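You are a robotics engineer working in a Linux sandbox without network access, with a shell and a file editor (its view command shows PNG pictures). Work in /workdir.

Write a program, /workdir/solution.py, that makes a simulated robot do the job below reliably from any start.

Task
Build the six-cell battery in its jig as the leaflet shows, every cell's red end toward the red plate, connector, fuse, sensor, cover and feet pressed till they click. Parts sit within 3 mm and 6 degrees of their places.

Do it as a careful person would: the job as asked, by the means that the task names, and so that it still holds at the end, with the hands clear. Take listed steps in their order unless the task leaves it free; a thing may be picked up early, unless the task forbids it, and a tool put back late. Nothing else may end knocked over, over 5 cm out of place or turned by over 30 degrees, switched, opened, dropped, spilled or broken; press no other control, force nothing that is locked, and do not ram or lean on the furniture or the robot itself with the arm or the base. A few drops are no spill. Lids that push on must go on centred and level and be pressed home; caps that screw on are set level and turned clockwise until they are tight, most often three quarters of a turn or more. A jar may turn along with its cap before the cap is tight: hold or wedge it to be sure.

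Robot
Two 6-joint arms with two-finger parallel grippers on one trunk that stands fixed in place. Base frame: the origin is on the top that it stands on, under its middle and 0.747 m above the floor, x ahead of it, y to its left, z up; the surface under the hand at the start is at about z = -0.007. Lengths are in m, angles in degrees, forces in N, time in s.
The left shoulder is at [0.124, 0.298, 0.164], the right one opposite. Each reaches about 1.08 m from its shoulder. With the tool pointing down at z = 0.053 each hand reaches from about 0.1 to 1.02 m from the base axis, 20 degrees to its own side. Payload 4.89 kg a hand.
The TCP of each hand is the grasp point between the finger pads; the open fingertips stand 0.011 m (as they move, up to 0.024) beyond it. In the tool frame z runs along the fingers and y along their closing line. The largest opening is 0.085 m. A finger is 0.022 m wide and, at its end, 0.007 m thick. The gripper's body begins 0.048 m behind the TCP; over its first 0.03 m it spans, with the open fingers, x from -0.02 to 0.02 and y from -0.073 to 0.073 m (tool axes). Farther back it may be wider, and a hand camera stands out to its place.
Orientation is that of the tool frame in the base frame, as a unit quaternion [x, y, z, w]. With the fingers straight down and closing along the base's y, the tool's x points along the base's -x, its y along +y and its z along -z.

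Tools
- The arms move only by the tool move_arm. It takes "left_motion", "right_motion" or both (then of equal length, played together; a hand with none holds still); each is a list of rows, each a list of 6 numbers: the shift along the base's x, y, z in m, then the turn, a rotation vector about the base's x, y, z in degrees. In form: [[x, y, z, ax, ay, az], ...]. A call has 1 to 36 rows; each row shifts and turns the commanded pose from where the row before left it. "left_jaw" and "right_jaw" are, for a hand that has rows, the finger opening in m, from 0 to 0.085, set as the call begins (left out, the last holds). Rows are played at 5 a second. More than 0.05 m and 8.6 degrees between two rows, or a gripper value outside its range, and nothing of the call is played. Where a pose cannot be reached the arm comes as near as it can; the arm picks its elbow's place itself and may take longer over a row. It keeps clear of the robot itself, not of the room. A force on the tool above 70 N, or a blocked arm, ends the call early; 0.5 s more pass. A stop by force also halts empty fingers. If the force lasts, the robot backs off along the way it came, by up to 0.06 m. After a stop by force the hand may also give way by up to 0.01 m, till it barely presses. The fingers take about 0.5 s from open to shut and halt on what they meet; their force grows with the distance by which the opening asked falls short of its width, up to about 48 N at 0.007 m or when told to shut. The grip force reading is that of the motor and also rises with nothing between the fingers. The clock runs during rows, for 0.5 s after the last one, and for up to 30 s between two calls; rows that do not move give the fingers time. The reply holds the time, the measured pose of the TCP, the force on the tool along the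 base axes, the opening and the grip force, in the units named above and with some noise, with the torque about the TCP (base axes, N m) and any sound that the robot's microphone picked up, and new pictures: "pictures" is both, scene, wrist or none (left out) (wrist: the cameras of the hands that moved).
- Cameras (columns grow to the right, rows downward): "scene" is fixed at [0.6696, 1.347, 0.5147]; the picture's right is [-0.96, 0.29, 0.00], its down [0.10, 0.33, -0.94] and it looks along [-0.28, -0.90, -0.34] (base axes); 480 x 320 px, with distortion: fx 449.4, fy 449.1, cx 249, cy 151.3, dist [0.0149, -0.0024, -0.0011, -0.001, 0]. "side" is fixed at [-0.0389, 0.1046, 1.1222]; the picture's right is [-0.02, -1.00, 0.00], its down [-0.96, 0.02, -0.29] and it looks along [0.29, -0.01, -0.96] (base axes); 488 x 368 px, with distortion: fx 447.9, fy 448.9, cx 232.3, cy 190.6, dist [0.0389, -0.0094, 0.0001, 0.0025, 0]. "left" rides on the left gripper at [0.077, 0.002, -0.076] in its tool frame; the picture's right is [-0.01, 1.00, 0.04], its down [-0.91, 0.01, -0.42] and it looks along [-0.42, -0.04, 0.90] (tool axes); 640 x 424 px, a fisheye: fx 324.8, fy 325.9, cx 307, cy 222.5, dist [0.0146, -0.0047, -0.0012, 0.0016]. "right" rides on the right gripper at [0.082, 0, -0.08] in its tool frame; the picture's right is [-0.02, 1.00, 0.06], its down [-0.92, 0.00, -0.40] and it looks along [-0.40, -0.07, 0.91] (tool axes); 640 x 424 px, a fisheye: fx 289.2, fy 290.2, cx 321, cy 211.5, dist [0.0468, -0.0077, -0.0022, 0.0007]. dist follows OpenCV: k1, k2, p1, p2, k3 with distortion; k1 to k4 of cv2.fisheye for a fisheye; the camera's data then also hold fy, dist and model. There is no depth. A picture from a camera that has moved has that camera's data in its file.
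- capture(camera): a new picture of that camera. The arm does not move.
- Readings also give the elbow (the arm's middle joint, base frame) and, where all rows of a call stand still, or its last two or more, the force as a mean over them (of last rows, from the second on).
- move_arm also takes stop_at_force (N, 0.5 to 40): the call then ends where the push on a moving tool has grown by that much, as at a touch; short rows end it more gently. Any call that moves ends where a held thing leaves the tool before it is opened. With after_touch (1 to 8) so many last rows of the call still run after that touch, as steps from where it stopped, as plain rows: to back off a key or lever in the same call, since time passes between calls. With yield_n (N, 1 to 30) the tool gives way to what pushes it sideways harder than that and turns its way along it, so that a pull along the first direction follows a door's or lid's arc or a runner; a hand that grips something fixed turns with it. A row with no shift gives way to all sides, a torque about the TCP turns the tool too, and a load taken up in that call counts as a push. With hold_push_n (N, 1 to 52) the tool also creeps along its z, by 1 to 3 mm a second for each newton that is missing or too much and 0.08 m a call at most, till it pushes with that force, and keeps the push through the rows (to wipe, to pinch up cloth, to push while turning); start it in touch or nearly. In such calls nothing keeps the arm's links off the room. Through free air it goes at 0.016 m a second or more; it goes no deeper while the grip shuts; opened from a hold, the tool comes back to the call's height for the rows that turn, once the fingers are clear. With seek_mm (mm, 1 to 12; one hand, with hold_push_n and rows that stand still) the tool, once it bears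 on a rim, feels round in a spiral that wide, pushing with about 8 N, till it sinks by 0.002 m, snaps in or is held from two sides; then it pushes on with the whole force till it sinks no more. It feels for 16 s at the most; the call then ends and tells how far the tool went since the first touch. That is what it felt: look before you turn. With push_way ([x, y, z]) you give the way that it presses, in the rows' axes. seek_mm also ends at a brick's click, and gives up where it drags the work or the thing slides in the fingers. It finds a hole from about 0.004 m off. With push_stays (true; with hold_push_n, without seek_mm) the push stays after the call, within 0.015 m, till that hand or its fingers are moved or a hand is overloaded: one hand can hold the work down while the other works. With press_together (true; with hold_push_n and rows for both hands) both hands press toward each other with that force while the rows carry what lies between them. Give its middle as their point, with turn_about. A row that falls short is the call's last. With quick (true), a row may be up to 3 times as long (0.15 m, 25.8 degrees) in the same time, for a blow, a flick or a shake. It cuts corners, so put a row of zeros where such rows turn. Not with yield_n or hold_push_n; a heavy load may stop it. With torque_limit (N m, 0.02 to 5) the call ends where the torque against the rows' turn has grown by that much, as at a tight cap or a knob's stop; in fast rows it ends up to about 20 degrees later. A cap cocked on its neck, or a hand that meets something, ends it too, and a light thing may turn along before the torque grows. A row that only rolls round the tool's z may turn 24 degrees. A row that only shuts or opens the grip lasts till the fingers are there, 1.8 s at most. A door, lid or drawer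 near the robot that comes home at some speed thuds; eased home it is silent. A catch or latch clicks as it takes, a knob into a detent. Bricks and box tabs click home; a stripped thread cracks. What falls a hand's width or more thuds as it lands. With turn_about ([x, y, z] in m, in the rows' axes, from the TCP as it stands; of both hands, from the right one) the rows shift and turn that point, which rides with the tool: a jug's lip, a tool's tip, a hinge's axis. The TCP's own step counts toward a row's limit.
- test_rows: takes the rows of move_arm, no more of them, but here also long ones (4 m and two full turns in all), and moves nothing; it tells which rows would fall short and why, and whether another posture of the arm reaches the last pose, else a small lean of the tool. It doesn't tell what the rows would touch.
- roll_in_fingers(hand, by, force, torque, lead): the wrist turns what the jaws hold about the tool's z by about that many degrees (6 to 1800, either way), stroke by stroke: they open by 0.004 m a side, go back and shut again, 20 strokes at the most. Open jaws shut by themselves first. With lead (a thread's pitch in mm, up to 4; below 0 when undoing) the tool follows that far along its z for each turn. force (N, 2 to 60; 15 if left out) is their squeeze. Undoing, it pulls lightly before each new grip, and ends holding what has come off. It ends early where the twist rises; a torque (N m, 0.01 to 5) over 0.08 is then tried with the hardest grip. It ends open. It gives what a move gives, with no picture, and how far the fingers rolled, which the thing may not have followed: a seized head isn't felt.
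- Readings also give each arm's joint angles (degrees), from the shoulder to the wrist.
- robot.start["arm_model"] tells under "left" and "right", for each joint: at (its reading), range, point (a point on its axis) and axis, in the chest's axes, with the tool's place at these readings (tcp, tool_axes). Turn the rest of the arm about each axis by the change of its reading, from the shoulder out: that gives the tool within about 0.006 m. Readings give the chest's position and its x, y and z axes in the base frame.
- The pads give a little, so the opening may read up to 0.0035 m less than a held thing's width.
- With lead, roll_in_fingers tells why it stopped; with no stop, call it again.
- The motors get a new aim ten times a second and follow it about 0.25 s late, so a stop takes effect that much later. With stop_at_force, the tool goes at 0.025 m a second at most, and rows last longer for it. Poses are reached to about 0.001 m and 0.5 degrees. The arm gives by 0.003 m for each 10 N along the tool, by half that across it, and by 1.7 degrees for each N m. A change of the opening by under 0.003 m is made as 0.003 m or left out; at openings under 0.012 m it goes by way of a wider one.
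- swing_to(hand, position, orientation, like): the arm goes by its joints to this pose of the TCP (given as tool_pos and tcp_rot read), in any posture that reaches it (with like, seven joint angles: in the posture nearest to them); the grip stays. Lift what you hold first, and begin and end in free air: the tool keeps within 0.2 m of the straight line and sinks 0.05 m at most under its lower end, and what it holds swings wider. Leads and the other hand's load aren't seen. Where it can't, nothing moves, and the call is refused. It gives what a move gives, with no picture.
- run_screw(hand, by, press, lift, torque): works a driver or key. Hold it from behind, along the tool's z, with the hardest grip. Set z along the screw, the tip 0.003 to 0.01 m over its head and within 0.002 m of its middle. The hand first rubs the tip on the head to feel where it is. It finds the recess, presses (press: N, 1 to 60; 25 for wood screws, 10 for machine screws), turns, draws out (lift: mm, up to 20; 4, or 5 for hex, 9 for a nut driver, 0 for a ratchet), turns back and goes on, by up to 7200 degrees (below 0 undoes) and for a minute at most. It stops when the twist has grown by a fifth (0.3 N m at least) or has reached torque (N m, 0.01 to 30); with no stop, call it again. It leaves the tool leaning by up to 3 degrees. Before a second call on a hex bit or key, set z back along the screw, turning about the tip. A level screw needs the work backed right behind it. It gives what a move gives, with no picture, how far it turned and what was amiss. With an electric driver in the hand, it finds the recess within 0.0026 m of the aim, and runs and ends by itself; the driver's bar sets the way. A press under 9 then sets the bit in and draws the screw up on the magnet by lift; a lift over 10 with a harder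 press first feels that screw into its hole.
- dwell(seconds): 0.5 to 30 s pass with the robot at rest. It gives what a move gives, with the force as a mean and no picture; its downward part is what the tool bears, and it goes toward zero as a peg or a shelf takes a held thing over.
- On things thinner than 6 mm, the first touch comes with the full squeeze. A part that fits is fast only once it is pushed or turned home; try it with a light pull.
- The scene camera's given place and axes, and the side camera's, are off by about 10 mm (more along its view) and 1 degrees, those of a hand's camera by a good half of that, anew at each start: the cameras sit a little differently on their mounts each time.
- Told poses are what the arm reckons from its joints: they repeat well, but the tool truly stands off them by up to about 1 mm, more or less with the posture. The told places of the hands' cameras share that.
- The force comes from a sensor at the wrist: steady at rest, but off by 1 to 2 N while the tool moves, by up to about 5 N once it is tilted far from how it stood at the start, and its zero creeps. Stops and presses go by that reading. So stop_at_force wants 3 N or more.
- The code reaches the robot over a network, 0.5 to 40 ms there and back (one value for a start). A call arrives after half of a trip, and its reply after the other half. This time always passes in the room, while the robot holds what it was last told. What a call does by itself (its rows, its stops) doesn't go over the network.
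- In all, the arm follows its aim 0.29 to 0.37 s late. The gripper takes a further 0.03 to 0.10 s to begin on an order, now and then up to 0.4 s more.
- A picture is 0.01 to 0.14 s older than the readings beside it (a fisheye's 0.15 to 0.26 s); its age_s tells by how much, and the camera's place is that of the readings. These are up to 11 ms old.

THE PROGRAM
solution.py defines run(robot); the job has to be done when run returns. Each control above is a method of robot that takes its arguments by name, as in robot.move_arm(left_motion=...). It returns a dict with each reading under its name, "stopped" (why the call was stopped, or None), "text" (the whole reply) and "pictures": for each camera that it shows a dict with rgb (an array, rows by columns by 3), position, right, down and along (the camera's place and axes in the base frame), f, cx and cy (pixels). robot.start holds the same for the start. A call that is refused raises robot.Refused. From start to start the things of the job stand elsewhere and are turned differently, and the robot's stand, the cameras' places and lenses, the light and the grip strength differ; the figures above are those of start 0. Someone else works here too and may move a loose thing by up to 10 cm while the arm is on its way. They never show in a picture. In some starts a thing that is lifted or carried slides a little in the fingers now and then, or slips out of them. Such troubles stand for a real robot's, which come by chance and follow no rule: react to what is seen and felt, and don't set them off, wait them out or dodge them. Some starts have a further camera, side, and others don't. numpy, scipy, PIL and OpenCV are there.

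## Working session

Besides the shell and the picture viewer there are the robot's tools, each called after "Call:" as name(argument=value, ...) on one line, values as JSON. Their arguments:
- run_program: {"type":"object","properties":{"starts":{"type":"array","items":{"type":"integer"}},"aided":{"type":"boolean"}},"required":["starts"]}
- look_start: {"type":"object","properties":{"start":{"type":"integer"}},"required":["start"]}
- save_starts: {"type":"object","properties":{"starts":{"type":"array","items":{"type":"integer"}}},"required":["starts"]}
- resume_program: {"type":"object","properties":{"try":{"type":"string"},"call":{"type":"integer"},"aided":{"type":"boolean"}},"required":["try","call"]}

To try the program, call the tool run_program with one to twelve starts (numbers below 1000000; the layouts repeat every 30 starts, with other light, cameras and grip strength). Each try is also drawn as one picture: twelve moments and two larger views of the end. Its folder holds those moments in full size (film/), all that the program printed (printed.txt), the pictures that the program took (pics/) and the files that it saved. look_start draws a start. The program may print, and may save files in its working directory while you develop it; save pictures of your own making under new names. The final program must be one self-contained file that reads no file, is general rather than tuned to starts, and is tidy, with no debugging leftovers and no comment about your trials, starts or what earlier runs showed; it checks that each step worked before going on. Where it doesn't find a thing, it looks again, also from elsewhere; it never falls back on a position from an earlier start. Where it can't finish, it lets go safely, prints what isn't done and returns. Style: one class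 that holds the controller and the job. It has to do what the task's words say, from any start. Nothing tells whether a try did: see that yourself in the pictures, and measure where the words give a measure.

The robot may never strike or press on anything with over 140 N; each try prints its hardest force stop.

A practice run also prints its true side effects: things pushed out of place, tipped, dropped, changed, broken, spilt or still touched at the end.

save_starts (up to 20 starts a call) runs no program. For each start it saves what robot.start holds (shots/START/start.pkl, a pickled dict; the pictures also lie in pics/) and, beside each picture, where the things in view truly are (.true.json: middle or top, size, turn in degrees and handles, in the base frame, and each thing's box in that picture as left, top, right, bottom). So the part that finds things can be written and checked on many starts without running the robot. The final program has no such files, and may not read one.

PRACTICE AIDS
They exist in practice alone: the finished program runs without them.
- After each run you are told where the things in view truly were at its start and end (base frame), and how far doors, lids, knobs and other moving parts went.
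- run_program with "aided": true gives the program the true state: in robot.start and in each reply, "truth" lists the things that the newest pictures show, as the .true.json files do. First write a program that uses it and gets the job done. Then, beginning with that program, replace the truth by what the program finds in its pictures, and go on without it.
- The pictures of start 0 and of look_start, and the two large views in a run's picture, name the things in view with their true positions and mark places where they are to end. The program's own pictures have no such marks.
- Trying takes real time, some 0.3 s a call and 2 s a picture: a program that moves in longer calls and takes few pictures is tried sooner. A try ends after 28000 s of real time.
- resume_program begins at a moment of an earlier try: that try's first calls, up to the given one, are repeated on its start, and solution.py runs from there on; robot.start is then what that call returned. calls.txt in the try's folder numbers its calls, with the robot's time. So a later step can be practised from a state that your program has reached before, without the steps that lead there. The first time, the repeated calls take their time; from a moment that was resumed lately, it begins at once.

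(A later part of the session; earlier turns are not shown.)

View /workdir/v/x.png

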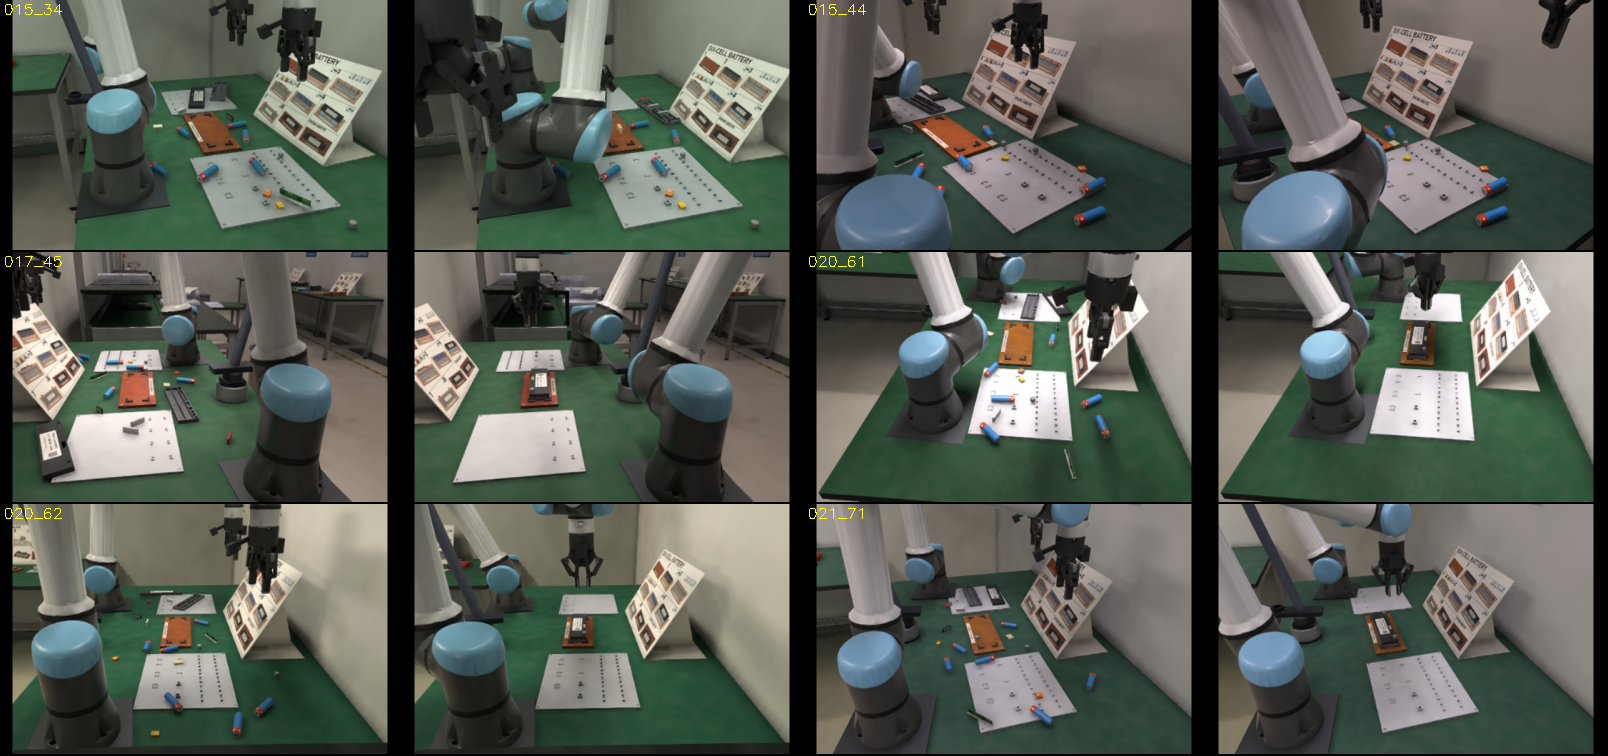

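```bash
cd /workdir; wc -l src/*; cat mk.sh
```

```text
   239 src/a_kin.py
   178 src/b_shape.py
   144 src/c_parts.py
   284 src/d_vis.py
   261 src/e_robot.py
   184 src/f_bench.py
   234 src/g_find.py
   148 src/h_plan.py
   354 src/i_job.py
  2026 total
#!/bin/bash
# mk.sh [try call [probe.py]] : dev solution (src + tail); mk.sh final : plain
cd /workdir
if [ "$1" = final ]; then cat src/*.py > solution.py; else
R=None; [ -n "$1" ] && [ "$1" != - ] && R="('$1', $2)"
(cat src/*.py; echo "RESUME = $R"; cat tail.py $3) > solution.py; fi
python -m py_compile solution.py && wc -l solution.py
```

```bash
cd /workdir; cat src/e_robot.py src/f_bench.py
```

```text
# ---------------------------------------------------------------- the controller and the job

SURVEY = ((-84, 0.3), (-62, 0.36), (-36, 0.36), (-10, 0.36), (16, 0.36), (42, 0.36), (68, 0.36))
COMBED = np.array([(x, y, 0) for x in (-0.38, -0.25, -0.07, 0.07, 0.25, 0.38) for y in ((-0.03, 0.1) if abs(x) > 0.1 else (0, 0))])
SLIDING = (3, 3, 0.01, 0.01, 0.01, 4)
TRAVEL_HEIGHT, STEEPEST = 0.042, -0.44
TOUCH_FORCE, ENTRY_FORCE, LIGHT_PUSH, HARDEST_PUSH = 4.5, 8, 12, 58
PECKS = np.array([(0, 0), (1.4, 0), (-1.4, 0), (0, 1.2), (0, -1.2), (2.8, 0), (-2.8, 0), (1.5, 1.3), (-1.5, -1.3), (1.5, -1.3), (-1.5, 1.3)])
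SLIDES = (0, 0), (0, 2.5), (0, 5), (3, 0), (-3, 0), (5.5, 0), (-5.5, 0), (8, 0), (-8, 0)
SQUEEZE, RELEASE, DRAG = 0.008, 0.004, 0.035


class BatteryBuilder:
    """Drives both arms and builds the battery; a step that fails raises RuntimeError and is tried anew."""

    def __init__(self, robot):
        self.robot, self.reply = robot, robot.start
        self.chance = np.random.default_rng(0)
        self.mount = {hand: pose() for hand in SIDE}
        self.offset = {hand: np.zeros(3) for hand in SIDE}
        self.aim = {hand: self.tool(hand) for hand in SIDE}
        self.balance, self.rays, self.lens = {}, {}, {}
        self.level, self.scale, self.jig_checked = 0.0, 1.0, False
        self.parts, self.failed, self.dismissed = [], [], []
        self.boxes = [(pose((0.5, -1.12, 0)), np.array([2, 0.5, 2]))]
        self.readings, self.refused = {hand: 1 for hand in SIDE}, {hand: [] for hand in SIDE}
        self.hand, self.load, self.clicked, self.idle = "right", None, False, np.zeros(3)

    # ------------------------------------------------------------ moving

    def tool(self, hand):
        return pose(self.reply[hand + "_tool_pos"] + self.offset[hand], Rotation.from_quat(self.reply[hand + "_tcp_rot"]).as_matrix())

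    def opening(self, hand):
        return self.reply[hand + "_opening"]

    def force(self):
        return np.array(self.reply[self.hand + "_contact_force"])

    def holds(self, plan):
        """Whether the fingers stand as far apart as the part that they are to hold is wide."""
        return max(plan.width - 0.004, 0.4 * plan.width) < self.opening(plan.hand) < plan.width + 0.003

    def passable(self, hand, targets):
        """Asks the robot whether a hand can go through poses, and notes where it can't."""
        poses = rows_through(self.aim[hand], targets)[1]
        poses = poses[np.linspace(0, len(poses) - 1, min(len(poses), 37)).round().astype(int)]
        rows = [(step_between(first, second) * ROW_UNITS).tolist() for first, second in zip(poses, poses[1:])]
        text = self.robot.test_rows(**{hand + "_motion": rows})["text"] if rows else ""
        short = re.search(hand + r" hand would fall short\D*(\d+)", text)
        if short:
            self.refused[hand].append((poses[int(short[1])], self.aim[OTHER[hand]], "other arm" in text))
        return not short

    def move(self, hand, targets=(), jaw=None, rest=0, pictures="none", **options):
        """Moves a hand straight through poses; tells whether a touch that was asked for, or a click, ended the move."""
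        if not self.passable(hand, targets):
            raise RuntimeError(f"the {hand} arm can't go that way")
        rows, poses = rows_through(self.aim[hand], targets)
        rows += [[0.0] * 6] * rest
        if jaw is not None:
            options[hand + "_jaw"] = float(np.clip(jaw, 0, WIDEST))
        for first in range(-36 * ((len(rows) + 35) // 36), 0, 36):
            motion = {hand + "_motion": rows[first:first + 36 or None]}
            self.reply = self.robot.move_arm(**motion, **options, pictures=pictures if first == -36 else "none")
            click = any(sound in str(self.reply.get("heard")) for sound in ("click", "snap"))
            self.clicked |= click
            if self.reply["stopped"] or "out of reach" in self.reply["text"]:
                self.aim[hand], self.readings[hand] = self.tool(hand), 0
                if (click or "stop_at_force" in options) and self.reply["stopped"] and (not self.load or self.holds(self.load)):
                    return True
                raise RuntimeError(f"the {hand} arm stopped short: {self.reply['stopped']}")
        self.aim[hand] = poses[-1]
        return False

    def room(self, hand, tools, other, opening=WIDEST, load=None, low=False):
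        """For each tool pose, the room left to the robot, the bench and what stands on it; low poses may near the bench."""
        links, bulk = arm_state(hand, tools, opening)[1][:, 3:], LINK_BULK[3:]
        gaps = [robot_clearance(hand, tools, other, opening) - 0.004]
        if self.refused[hand]:
            own, others, crowded = map(np.array, zip(*self.refused[hand]))
            apart = np.maximum(posture_gap(hand, tools, own), 0.5 * crowded * posture_gap(OTHER[hand], other, others))
            gaps.append((apart.min(1) - 3) * MM)
        if load:
            half = load.part.kind.model.half
            cargo = placed(np.reshape(tools, (-1, 4, 4)) @ load.held, CORNERS * half).reshape(-1, 2, 4, 3).swapaxes(1, 2)
            links, bulk = np.hstack([links, cargo]), np.r_[bulk, [0] * 4]
            bodies = np.hstack([POST, arm_state(hand, self.aim[hand])[1][:, :1], arm_state(OTHER[hand], other)[1]])
            gaps.append(link_gaps(cargo, bulk[-4:], bodies, np.r_[POST_BULK, LINK_BULK[0], LINK_BULK]).min((1, 2)))
        points = np.linspace(links[:, :, 0], links[:, :, 1], 7)
        gaps += [(box_gap(points, *box) - np.maximum(bulk, 0.008)).min((0, 2)) for box in self.boxes]
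        heights = points[..., 2] - bulk - self.level
        gaps.append(heights[..., :4].min((0, 2)) - 0.03 if low else heights.min((0, 2)) - TRAVEL_HEIGHT)
        return np.min(gaps, 0)

    def best_room(self, hand, tools, **details):
        """The room at each tool pose once the other arm has made way."""
        room = np.full(len(tools), -1.0)
        for park in self.parks(OTHER[hand]):
            tight = room < 0.01
            if tight.any():
                room[tight] = np.maximum(room[tight], self.room(hand, tools[tight], park, **details))
        return room

    def parks(self, hand):
        """The raised poses in which an arm can wait."""
        parks = tool_poses(hand, PARK_JOINTS)
        return parks[self.room(hand, parks, tool_poses(OTHER[hand], PARK_JOINTS)[1]) > 0.01]

    def route(self, hand, goal, other, **details):
        """A free path for one arm while the other stands at a pose, or None."""
        start = self.aim[hand]
        least = min(0, self.room(hand, start, other, **details)[0] - MM)
        apart = min(ARMS_APART, *arm_gap(hand, [start, goal], other)) - 0.004
        top = max(start[2, 3], goal[2, 3])

        def free(tools):
            return self.room(hand, tools, other, **details).min() >= least and arm_gap(hand, tools, other).min() > apart

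        for attempt in range(110):
            if attempt < 5:
                stops = [shifted(end, (top - end[2, 3] + 0.008 * (attempt - 1) ** 2) * EZ) for end in (start, goal) if attempt]
            else:
                ends = arm_state(hand, [start, goal])[0]
                lure = ends[::-1] if attempt % 3 == 0 else EASY_JOINTS + ends * [1, 0, 0, 0, 0, 1]
                lure = lure + self.chance.normal(0, min(attempt / 2, 20), (2, 6))
                stops = tool_poses(hand, ends + self.chance.uniform(0, 1, (2, 6)) * (lure - ends))
                stops[:, 2, 3] = np.minimum(stops[:, 2, 3], top + (0.0006 if details.get("load") else 0.004) * attempt)
            stops = [start, *stops, goal]
            if free(stops):
                path = np.concatenate([arc(hand, a, b) for a, b in zip(stops, stops[1:]) if b is goal or not np.allclose(a, b)])
                if free(path) and free(between(np.concatenate([[start], path]))):
                    return path
        return None

    def clear_way(self, hand, goal, opening):
        """A path to a pose, once the other arm has been parked out of its way; or None."""
        other, busy = OTHER[hand], self.load and self.load.hand != hand
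        details = {"opening": opening, "load": None if busy else self.load}
        parks = [] if busy else list(self.parks(other))
        parks.insert(0 if hand == self.hand else len(parks), self.aim[other])
        parks.sort(key=lambda park: -min(ARMS_APART, *arm_gap(hand, [goal, shifted(goal, -0.05 * EZ)], park)))
        for park, _ in itertools.product(parks, range(2)):
            stays = posture_gap(other, park, self.aim[other]) < 0.5
            if self.room(hand, goal, park, **details)[0] < 0:
                continue
            away = [] if stays else self.route(other, park, self.aim[hand])
            path = None if away is None else self.route(hand, goal, park, **details)
            if path is not None and self.passable(other, away):
                self.move(other, away)
                if self.passable(hand, path):
                    return path
        return None

    def go(self, hand, goal, jaw=None, **options):
        """Takes a hand through free air to a pose; if it is in the other arm's way, it first draws back."""
        opening = self.opening(hand) if jaw is None else jaw
        path = self.clear_way(hand, goal, opening)
        if path is None and self.best_room(hand, goal[None], opening=opening)[0] > 0:
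            low = tool_poses(hand, EASY_JOINTS + arm_state(hand, goal)[0] * [0.2, 0, 0, 0, 0, 1])[0]
            low[2, 3] = self.level + 0.12
            back = self.clear_way(hand, low if self.load else self.parks(hand)[0], opening)
            if back is not None:
                self.move(hand, back)
                path = self.clear_way(hand, goal, opening)
        if path is None:
            raise RuntimeError(f"there is no free way for the {hand} arm")
        self.hand = hand
        self.move(hand, path, jaw, **options)

    def lower(self, goal, before=0.004, beyond=0.0, force=TOUCH_FORCE):
        """Feels down to a pose, slowly at the end; returns how far above it the hand touched, or None."""
        hand, self.idle = self.hand, self.force()
        heights = np.r_[np.arange(min(before, (self.aim[hand] - goal)[2, 3]), -beyond, -1.2 * MM), -beyond]
        if not self.move(hand, shifted(goal, heights[:, None] * EZ), stop_at_force=force, rest=2):
            return None
        touch = (self.tool(hand) - goal)[2, 3]
        self.aim[hand], self.readings[hand] = shifted(goal, touch * EZ), 1
        return touch

    def bear_down(self, goal, limit, floor):
        """From a touch, pushes straight down over a pose till a click, a force or a height above it; returns the height reached."""
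        hand = self.hand
        for count in range(30):
            miss, force = step_between(self.tool(hand), goal), self.force() - self.idle
            if self.clicked or force[2] > limit or -miss[2] * MM < floor:
                break
            rocking = (-1) ** count * (force[2] > 45) * goal[:3, 1]
            step = np.r_[np.clip(0.6 * miss[:2] + 0.1 * force[:2], -0.8, 0.8), -2.4 if force[2] < 20 else -1.6, 0.6 * miss[3:] + rocking]
            self.move(hand, nudged(self.aim[hand], np.outer((1 / 3, 2 / 3, 1), step)))
        self.move(hand, [self.tool(hand)])
        return -miss[2] * MM

    def rise(self, height, **options):
        self.move(self.hand, [shifted(self.aim[self.hand], height * EZ)], **options)

    def hovering(self, tools, hanging=0.0):
        """The poses raised, and drawn back if they lean, till fingers and what hangs that far below them can travel."""
        lowest = tools[..., 2, 3] + 0.024 * tools[..., 2, 2] - 0.011 * np.abs(tools[..., 2, 0]) - 0.045 * np.abs(tools[..., 2, 1])
        rise = np.maximum(self.level + TRAVEL_HEIGHT + 0.01 + hanging - lowest, 0.025)
        return shifted(tools, rise[..., None] * EZ - tools[..., :3, 2] * (0.04, 0.04, 0))

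    # ------------------------------------------------------------ looking

    def picture(self, goal=None, hand=None, jaw=None):
        """A view from a hand, at a pose that it first goes to or where it stands."""
        hand = hand or self.hand
        if goal is None:
            self.move(hand, rest=2, pictures="wrist")
        else:
            self.go(hand, goal, jaw, rest=2, pictures="wrist")
        self.readings[hand] = min(self.readings[hand] + 1, 6)
        self.aim[hand] = nudged(self.aim[hand], step_between(self.aim[hand], self.tool(hand)) / self.readings[hand])
        shot = self.reply["pictures"][hand]
        axes = Rotation.from_matrix(np.stack([shot["right"], shot["down"], shot["along"]], 1)).as_matrix()
        told = pose(shot["position"] + self.offset[hand], axes)
        view = Record(hand=hand, told=told, image=np.uint8(shot["rgb"]), focal=np.array([shot["f"], shot["fy"]]),
                      centre=np.array([shot["cx"], shot["cy"]]), distortion=shot["dist"], opening=self.opening(hand),
                      tool=told @ inverse(self.lens[hand]) if hand in self.lens else self.tool(hand), other=self.tool(OTHER[hand]))
        return frame_view(view, self.mount[hand])

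    def look(self, spot, side=None, slant=28, distance=0.17, hands=tuple(SIDE)):
        """A view of a spot, from about that slant and distance and, where it can be, from that side."""
        options = []
        for hand, farther in itertools.product(hands, (0, 0.04, 0.1)):
            axes = np.array([turn(EZ, way) @ turn(EY, lean) @ turn(EX, roll) @ DOWN
                             for way in range(0, 360, 20) for lean in (-20, -8, 0, 12, 24) for roll in (-18, 0, 18)])
            tools = pose(spot - axes @ placed(self.lens[hand], (distance + farther) * unit(np.array([0, -0.12, 1]))), axes)
            eyes = (tools @ self.lens[hand])[:, :3, 3]
            rays, (joints, links) = unit(eyes - spot), arm_state(hand, tools)
            screens = np.hstack([links[:, :3], np.broadcast_to(POST, links[:, :3].shape)])
            gap = (segment_gap(eyes[:, None], spot + 0.02 * rays[:, None], screens[:, :, 0], screens[:, :, 1]) - np.r_[LINK_BULK[:3], POST_BULK]).min(1)
            cost = (np.abs(joints - arm_state(hand, self.aim[hand])[0]).max(1) / 150 + 1.2 * (hand != self.hand) + 25 * farther
                    + np.abs(np.degrees(np.arccos(rays[:, 2])) - slant) / 12 + np.abs(tools[:, 2, 1]) + 200 * np.maximum(0.02 - gap, 0))
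            if side is not None:
                cost += np.abs(wrapped(heading(rays) - side)) / 25
            free = self.best_room(hand, tools) > 0.006
            options += zip(cost[free], itertools.repeat(hand), tools[free])
        for _, hand, goal in sorted(options, key=lambda option: option[0])[:40:8]:
            with contextlib.suppress(RuntimeError):
                return self.picture(goal, hand, WIDEST)
        raise RuntimeError("no hand can look there")

    def sweep(self, hand, stops, shift):
        """Views from an arm that swings round its base."""
        views = []
        for pan, reach in stops:
            way = SIDE[hand] * (pan + shift)
            for nearer in (0, 0.04, 0.08):
                place = BASE[hand] * [1, 1, 0] + turn(EZ, way) @ EX * (reach - nearer) + 0.26 * EZ
                with contextlib.suppress(RuntimeError):
                    views.append(self.picture(pose(place, turn(EZ, way + SIDE[hand] * 90) @ turn(EY, 15) @ DOWN), hand, WIDEST))
                    break
        return views

    def survey(self, shift, stops=SURVEY):
        """Views of the whole bench, from a sweep of each arm."""
        first = min(SIDE, key=lambda hand: SIDE[hand] * self.aim[hand][1, 3])
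        return self.sweep(first, stops, shift) + self.sweep(OTHER[first], stops, shift)

    # ------------------------------------------------------------ the bench

    def learn_camera(self, views):
        """Notes one camera's place on its hand, its rays, and its colour cast as the fingers show it."""
        hand, (rows, columns) = views[0].hand, views[0].clear.shape
        lenses = np.array([inverse(view.tool) @ view.told for view in views])
        self.lens[hand] = pose(lenses[:, :3, 3].mean(0), Rotation.from_matrix(lenses[:, :3, :3]).mean().as_matrix())
        self.rays[hand] = sight_lines(views[0], np.dstack(np.meshgrid(range(columns), range(rows)))).astype(np.float32)
        knuckle = lattice(10, (48, 62), (-45, -32), 1.5) * MM
        greys = [np.median(sample(cv2.blur(np.float32(view.image), (3, 3)), project(view, placed(view.tool, knuckle * [1, side, 1]))), 0)
                 for view in views for side in (1, -1)]
        self.balance[hand] = np.float32(np.median([(grey[1] + 1) / (grey + 1) for grey in greys], 0) * [1, 1, 0.96])

    def top_view(self, views, feature, height):
        """The mean of a per-pixel feature over the bench, with one cell to two millimetres."""
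        spots = MAP_CORNER + 2 * MM * np.dstack(np.meshgrid(range(MAP_SHAPE[1] // 2), range(MAP_SHAPE[0] // 2)))
        spots = np.dstack([spots, np.full(spots.shape[:2], height)])
        total, weights = np.zeros((2,) + spots.shape[:2], np.float32)
        for view in views:
            x, y = np.maximum((view.camera[:2, 3] - MAP_CORNER - 0.4) / (2 * MM), 0).astype(int)
            near = np.s_[y:y + 400, x:x + 400]
            pixels = project(view, spots[near])
            weight = unit(spots[near] - view.camera[:3, 3])[..., 2] ** 8 * sample(view.clear, pixels)
            total[near] += weight * sample(np.float32(feature(view)), pixels)
            weights[near] += weight
        return total / (weights + 1e-3), spots

    @staticmethod
    def find_slab(chart, spots, allowed, half, headings):
        """The pose of the rectangle that stands out most from its surroundings in a top view."""
        reach = np.arange(-int(half[0] * 0.7), int(half[0] * 0.7) + 1)
        offsets = 2.0 * np.dstack(np.meshgrid(reach, reach))
        found = []
        for way in headings:
            spans = np.abs(offsets @ turn(EZ, way)[:2, :2])
            template = np.float32(2.0 * (spans < half).all(-1) - (spans < half + 18).all(-1))
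            match = np.where(allowed, cv2.filter2D(chart, -1, template), -np.inf)
            found.append((match.max(), pose(spots.reshape(-1, 3)[match.argmax()], turn(EZ, way))))
        return max(found, key=lambda each: each[0])[1]

    def green_only(self, view):
        """The view with nothing in it but the outline of the green table top."""
        green = np.clip(greenness(cv2.blur(view.image * self.balance[view.hand], (3, 3))), 0.01, 0.09)
        return altered(view, image=np.uint8(2800 * green[..., None]))

    def spot_jig(self, views):
        def ruddy(view):
            red, green, blue = cv2.split(view.image * self.balance[view.hand])
            return 2.0 * ((red > 1.13 * green) & (red > 1.2 * blue)) - 1

        chart, spots = self.top_view(views, ruddy, 0.005)
        allowed = (np.abs(spots[..., 0] - 0.33) < 0.2) & (np.abs(spots[..., 1]) < 0.45)
        return self.find_slab(chart, spots, allowed, JIG_HALF, range(-126, -53, 3))

    def calibrate(self, views, guess):
        """Finds both camera mounts, the kit's scale, and where each arm reckons the jig to be."""
        jig, pads = jig_model(), pad_model()
        slab = build_model([("orange", block(*JIG_HALF, (-9, 0)))], piece=7)
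        slab.smooth[:] = True
        hands = {hand: [view for view in views if view.hand == hand] for hand in SIDE}
        fingers = [altered(own[0], image=np.mean([view.image for view in own], 0), clear=own[0].lit, told=self.lens[hand])
                   for hand, own in hands.items()]
        near = [view for view in views if np.linalg.norm((view.told - guess)[:2, 3]) < 0.3
                and len(edges_in_sight(view, view.camera, jig, guess)[0]) > 80]

        def unpack(values):
            steps = dict(zip(SIDE, values[:24].reshape(2, 12)))
            return ({hand: nudged(pose(), step[:6]) for hand, step in steps.items()},
                    {hand: nudged(guess, step[6:]) for hand, step in steps.items()}, 1 + values[24] / 100)

        def scene(shown, model, close_ups):
            def entries(values):
                mounts, frames, scale = unpack(values)
                return ([(view, view.told @ mounts[view.hand], model, scaled(frames[view.hand], scale), ()) for view in shown]
                        + [(view, view.told @ mounts[view.hand], pads, pose(), ()) for view in close_ups])
            return entries

        spread = [7, 7, 7, 1, 1, 1, 10, 10, 10, 0.2, 0.2, 3] * 2 + [8]
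        values, _ = fit_edges(scene([self.green_only(view) for view in near], slab, []), spread, (28, 20, 12, 6))
        values, _ = fit_edges(scene(near, jig, []), spread, (4, 3), values)
        values, support = fit_edges(scene(near, jig, fingers * 10), spread, (5, 4, 3, 2, 2), values)
        if min(np.median(support[:len(near)]), *support[-2:]) < 0.35:
            return False
        self.mount, frames, self.scale = unpack(values)
        middle = np.mean(list(frames.values()), 0)
        self.jig = pose(middle[:3, 3], turn(EZ, heading(middle[:3, 0])))
        self.level = self.jig[2, 3] - JIG_HEIGHT
        for hand in SIDE:
            self.offset[hand] = (self.jig - frames[hand])[:3, 3]
            self.aim[hand] = shifted(self.aim[hand], self.offset[hand])
            for view in hands[hand]:
                view.told, view.tool = shifted(np.array([view.told, view.tool]), self.offset[hand])
                frame_view(view, self.mount[hand])
        return True

    def map_bench(self, views):
        """Finds the table, the trays and the leaflet round the jig, and maps their heights and colours."""
        bench = shifted(self.jig, -JIG_HEIGHT * EZ)
        outlines = [self.green_only(view) for view in views]
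        chart, spots = self.top_view(outlines, lambda view: 1 - 2.0 * (view.image[..., 0] > 140), self.level)
        local = placed(inverse(bench), spots)

        def fitted(model, guess, shown, spread, windows):
            def frame(values):
                return scaled(nudged(guess, np.r_[values[:2], 0, 0, 0, values[2]]), 1 + values[3] / 100)
            shown = [view for view in shown if np.linalg.norm((view.camera - guess)[:2, 3]) < 0.38]
            return frame(fit_edges(lambda values: [(view, view.camera, model, frame(values), ()) for view in shown], spread, windows)[0])

        behind = (np.abs(local[..., 0]) < 0.25) & (np.abs(local[..., 1] - 0.29) < 0.08)
        stand = self.find_slab(chart, spots, behind, np.array([204, 85]), heading(bench[:3, 0]) + np.arange(-12, 13, 3))
        leaflet = leaflet_model()
        stand = fitted(leaflet, stand @ pose(-0.085 * EY), outlines, (10, 10, 2, 4), (16, 10, 5, 3))
        fixtures = [(JIG, jig_model(), scaled(shifted(bench, JIG_HEIGHT * EZ), self.scale)), (0, leaflet, scaled(stand, 1.02))]
        for hand, size in (("left", 1.0), ("right", self.scale)):
            tray, guess = tray_model(hand), scaled(bench @ pose((-0.315 * SIDE[hand], 0.035, TRAY_HEIGHT)), size)
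            fixtures.append((TRAY, tray, fitted(tray, guess, views, (3, 3, 0.1, 0.1), (6, 4, 2))))
        table = build_model([("green", block(640, (-380, 425), (-30, 0)))], piece=100)
        plinth = build_model([("black", block(103, 94, (-12, 0)))], piece=100)
        self.ground = np.full(MAP_SHAPE, self.level, np.float32)
        self.paint, self.fussy = np.zeros((2,) + MAP_SHAPE, np.uint8)
        self.surface = self.ground - MM
        for paint, model, frame in [(TABLE, table, bench)] + fixtures + [(PLINTH, plinth, pose(BASE[hand] * [1, 1, 0])) for hand in SIDE]:
            before = self.surface.copy()
            stamp(self.surface, model, frame if paint != PLINTH else shifted(frame, max(0, self.level + MM / 4) * EZ))
            self.paint[self.surface > before] = paint
            if paint != PLINTH:
                stamp(self.ground, model, frame)
        for centre, radius in ((BASE["left"], 86), (BASE["right"], 86), (np.zeros(3), 60)):
            cv2.circle(self.paint, ((centre[:2] - MAP_CORNER) / MM).round().astype(int), radius, 0, -1)
        details = [placed(fixtures[0][2], outline(*JIG_LABEL, 0) * MM), placed(bench, outline((595, 630), (370, 405), 0) * MM)]
        details += [placed(frame, (outline((-5, 5), (-5, 5), 0) + corner * (model.half / MM - 7.3)) * MM)
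                    for paint, model, frame in fixtures if paint for corner in CORNERS[1::2]]
        for rim in details:
            cv2.fillConvexPoly(self.fussy, ((rim[:, :2] - MAP_CORNER) / MM).round().astype(np.int32), 1)
        self.boxes = leaflet_boxes(stand) + surroundings(bench)
        self.kinds, self.jig_shape = part_kinds(self.scale), jig_model(self.scale)
        self.bare = self.ground
        self.map_battery()

    def map_battery(self, props=()):
        """Brings the height maps up to date with the fitted parts, and with loose ones that another may lie on."""
        built, self.fixed = np.full(MAP_SHAPE, -1, np.float32), self.fitted() + list(props)
        for part in self.fixed:
            stamp(built, part.kind.model, part.frame)
        self.ground, self.rim = np.maximum(self.bare, built), widened(built, 2) - MM
        self.footing = -widened(-self.ground, 1)

    def read(self, view):
        """Prepares a view for finding parts, by tracing its rays down to the bare bench."""
        rays, eye = self.rays[view.hand] @ np.float32(view.camera[:3, :3].T), view.camera[:3, 3]
        slope = rays[..., :2] / np.minimum(rays[..., 2:], -0.2)

        def met(chart, height):
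            return cv2.remap(chart, np.float32((eye[:2] - MAP_CORNER) / MM) + slope * np.float32((height - eye[2]) / MM), None, cv2.INTER_NEAREST)

        heights = np.full(view.clear.shape, self.level, np.float32)
        for height in self.level + MM * np.r_[1.5:15:2, 20:280:12]:
            if height < eye[2]:
                heights[met(self.surface, height) > height] = height
        paint = met(self.paint, heights[..., None])
        steps = cv2.morphologyEx(heights + paint, cv2.MORPH_GRADIENT, np.ones((2, 2))) > MM
        weigh_pixels(view, self.balance[view.hand], paint, widened(met(self.fussy, heights[..., None]) | steps, 2) > 0)
        return discounted(view, self.fitted())

    def get_bearings(self):
        """Surveys the bench, calibrates on the jig, and maps the bench and the parts on it."""
        views = []
        for attempt in range(3):
            views += self.survey(9 * attempt, SURVEY[:5])
            for hand in SIDE:
                self.learn_camera([view for view in views if view.hand == hand])
            guess = self.spot_jig(views)
            self.boxes = [(guess @ pose((0, 0.39, 0)), np.array([0.32, 0.2, 0.31]))] + surroundings(guess)
            for hand in (self.hand, OTHER[self.hand]):
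                views += self.sweep(hand, SURVEY[5:], 9 * attempt)
                for side, slant, distance in ((180, 24, 0.2), (180, 3, 0.17), (90, 14, 0.19), (-90, 14, 0.19), (-30, 28, 0.2)):
                    with contextlib.suppress(RuntimeError):
                        views.append(self.look(guess[:3, 3], SIDE[hand] * side + 25 * attempt, slant, distance, [hand]))
            if self.calibrate(views, guess):
                self.map_bench(views)
                self.take_stock([self.read(view) for view in views])
                return
        raise RuntimeError("the jig wasn't found")
```

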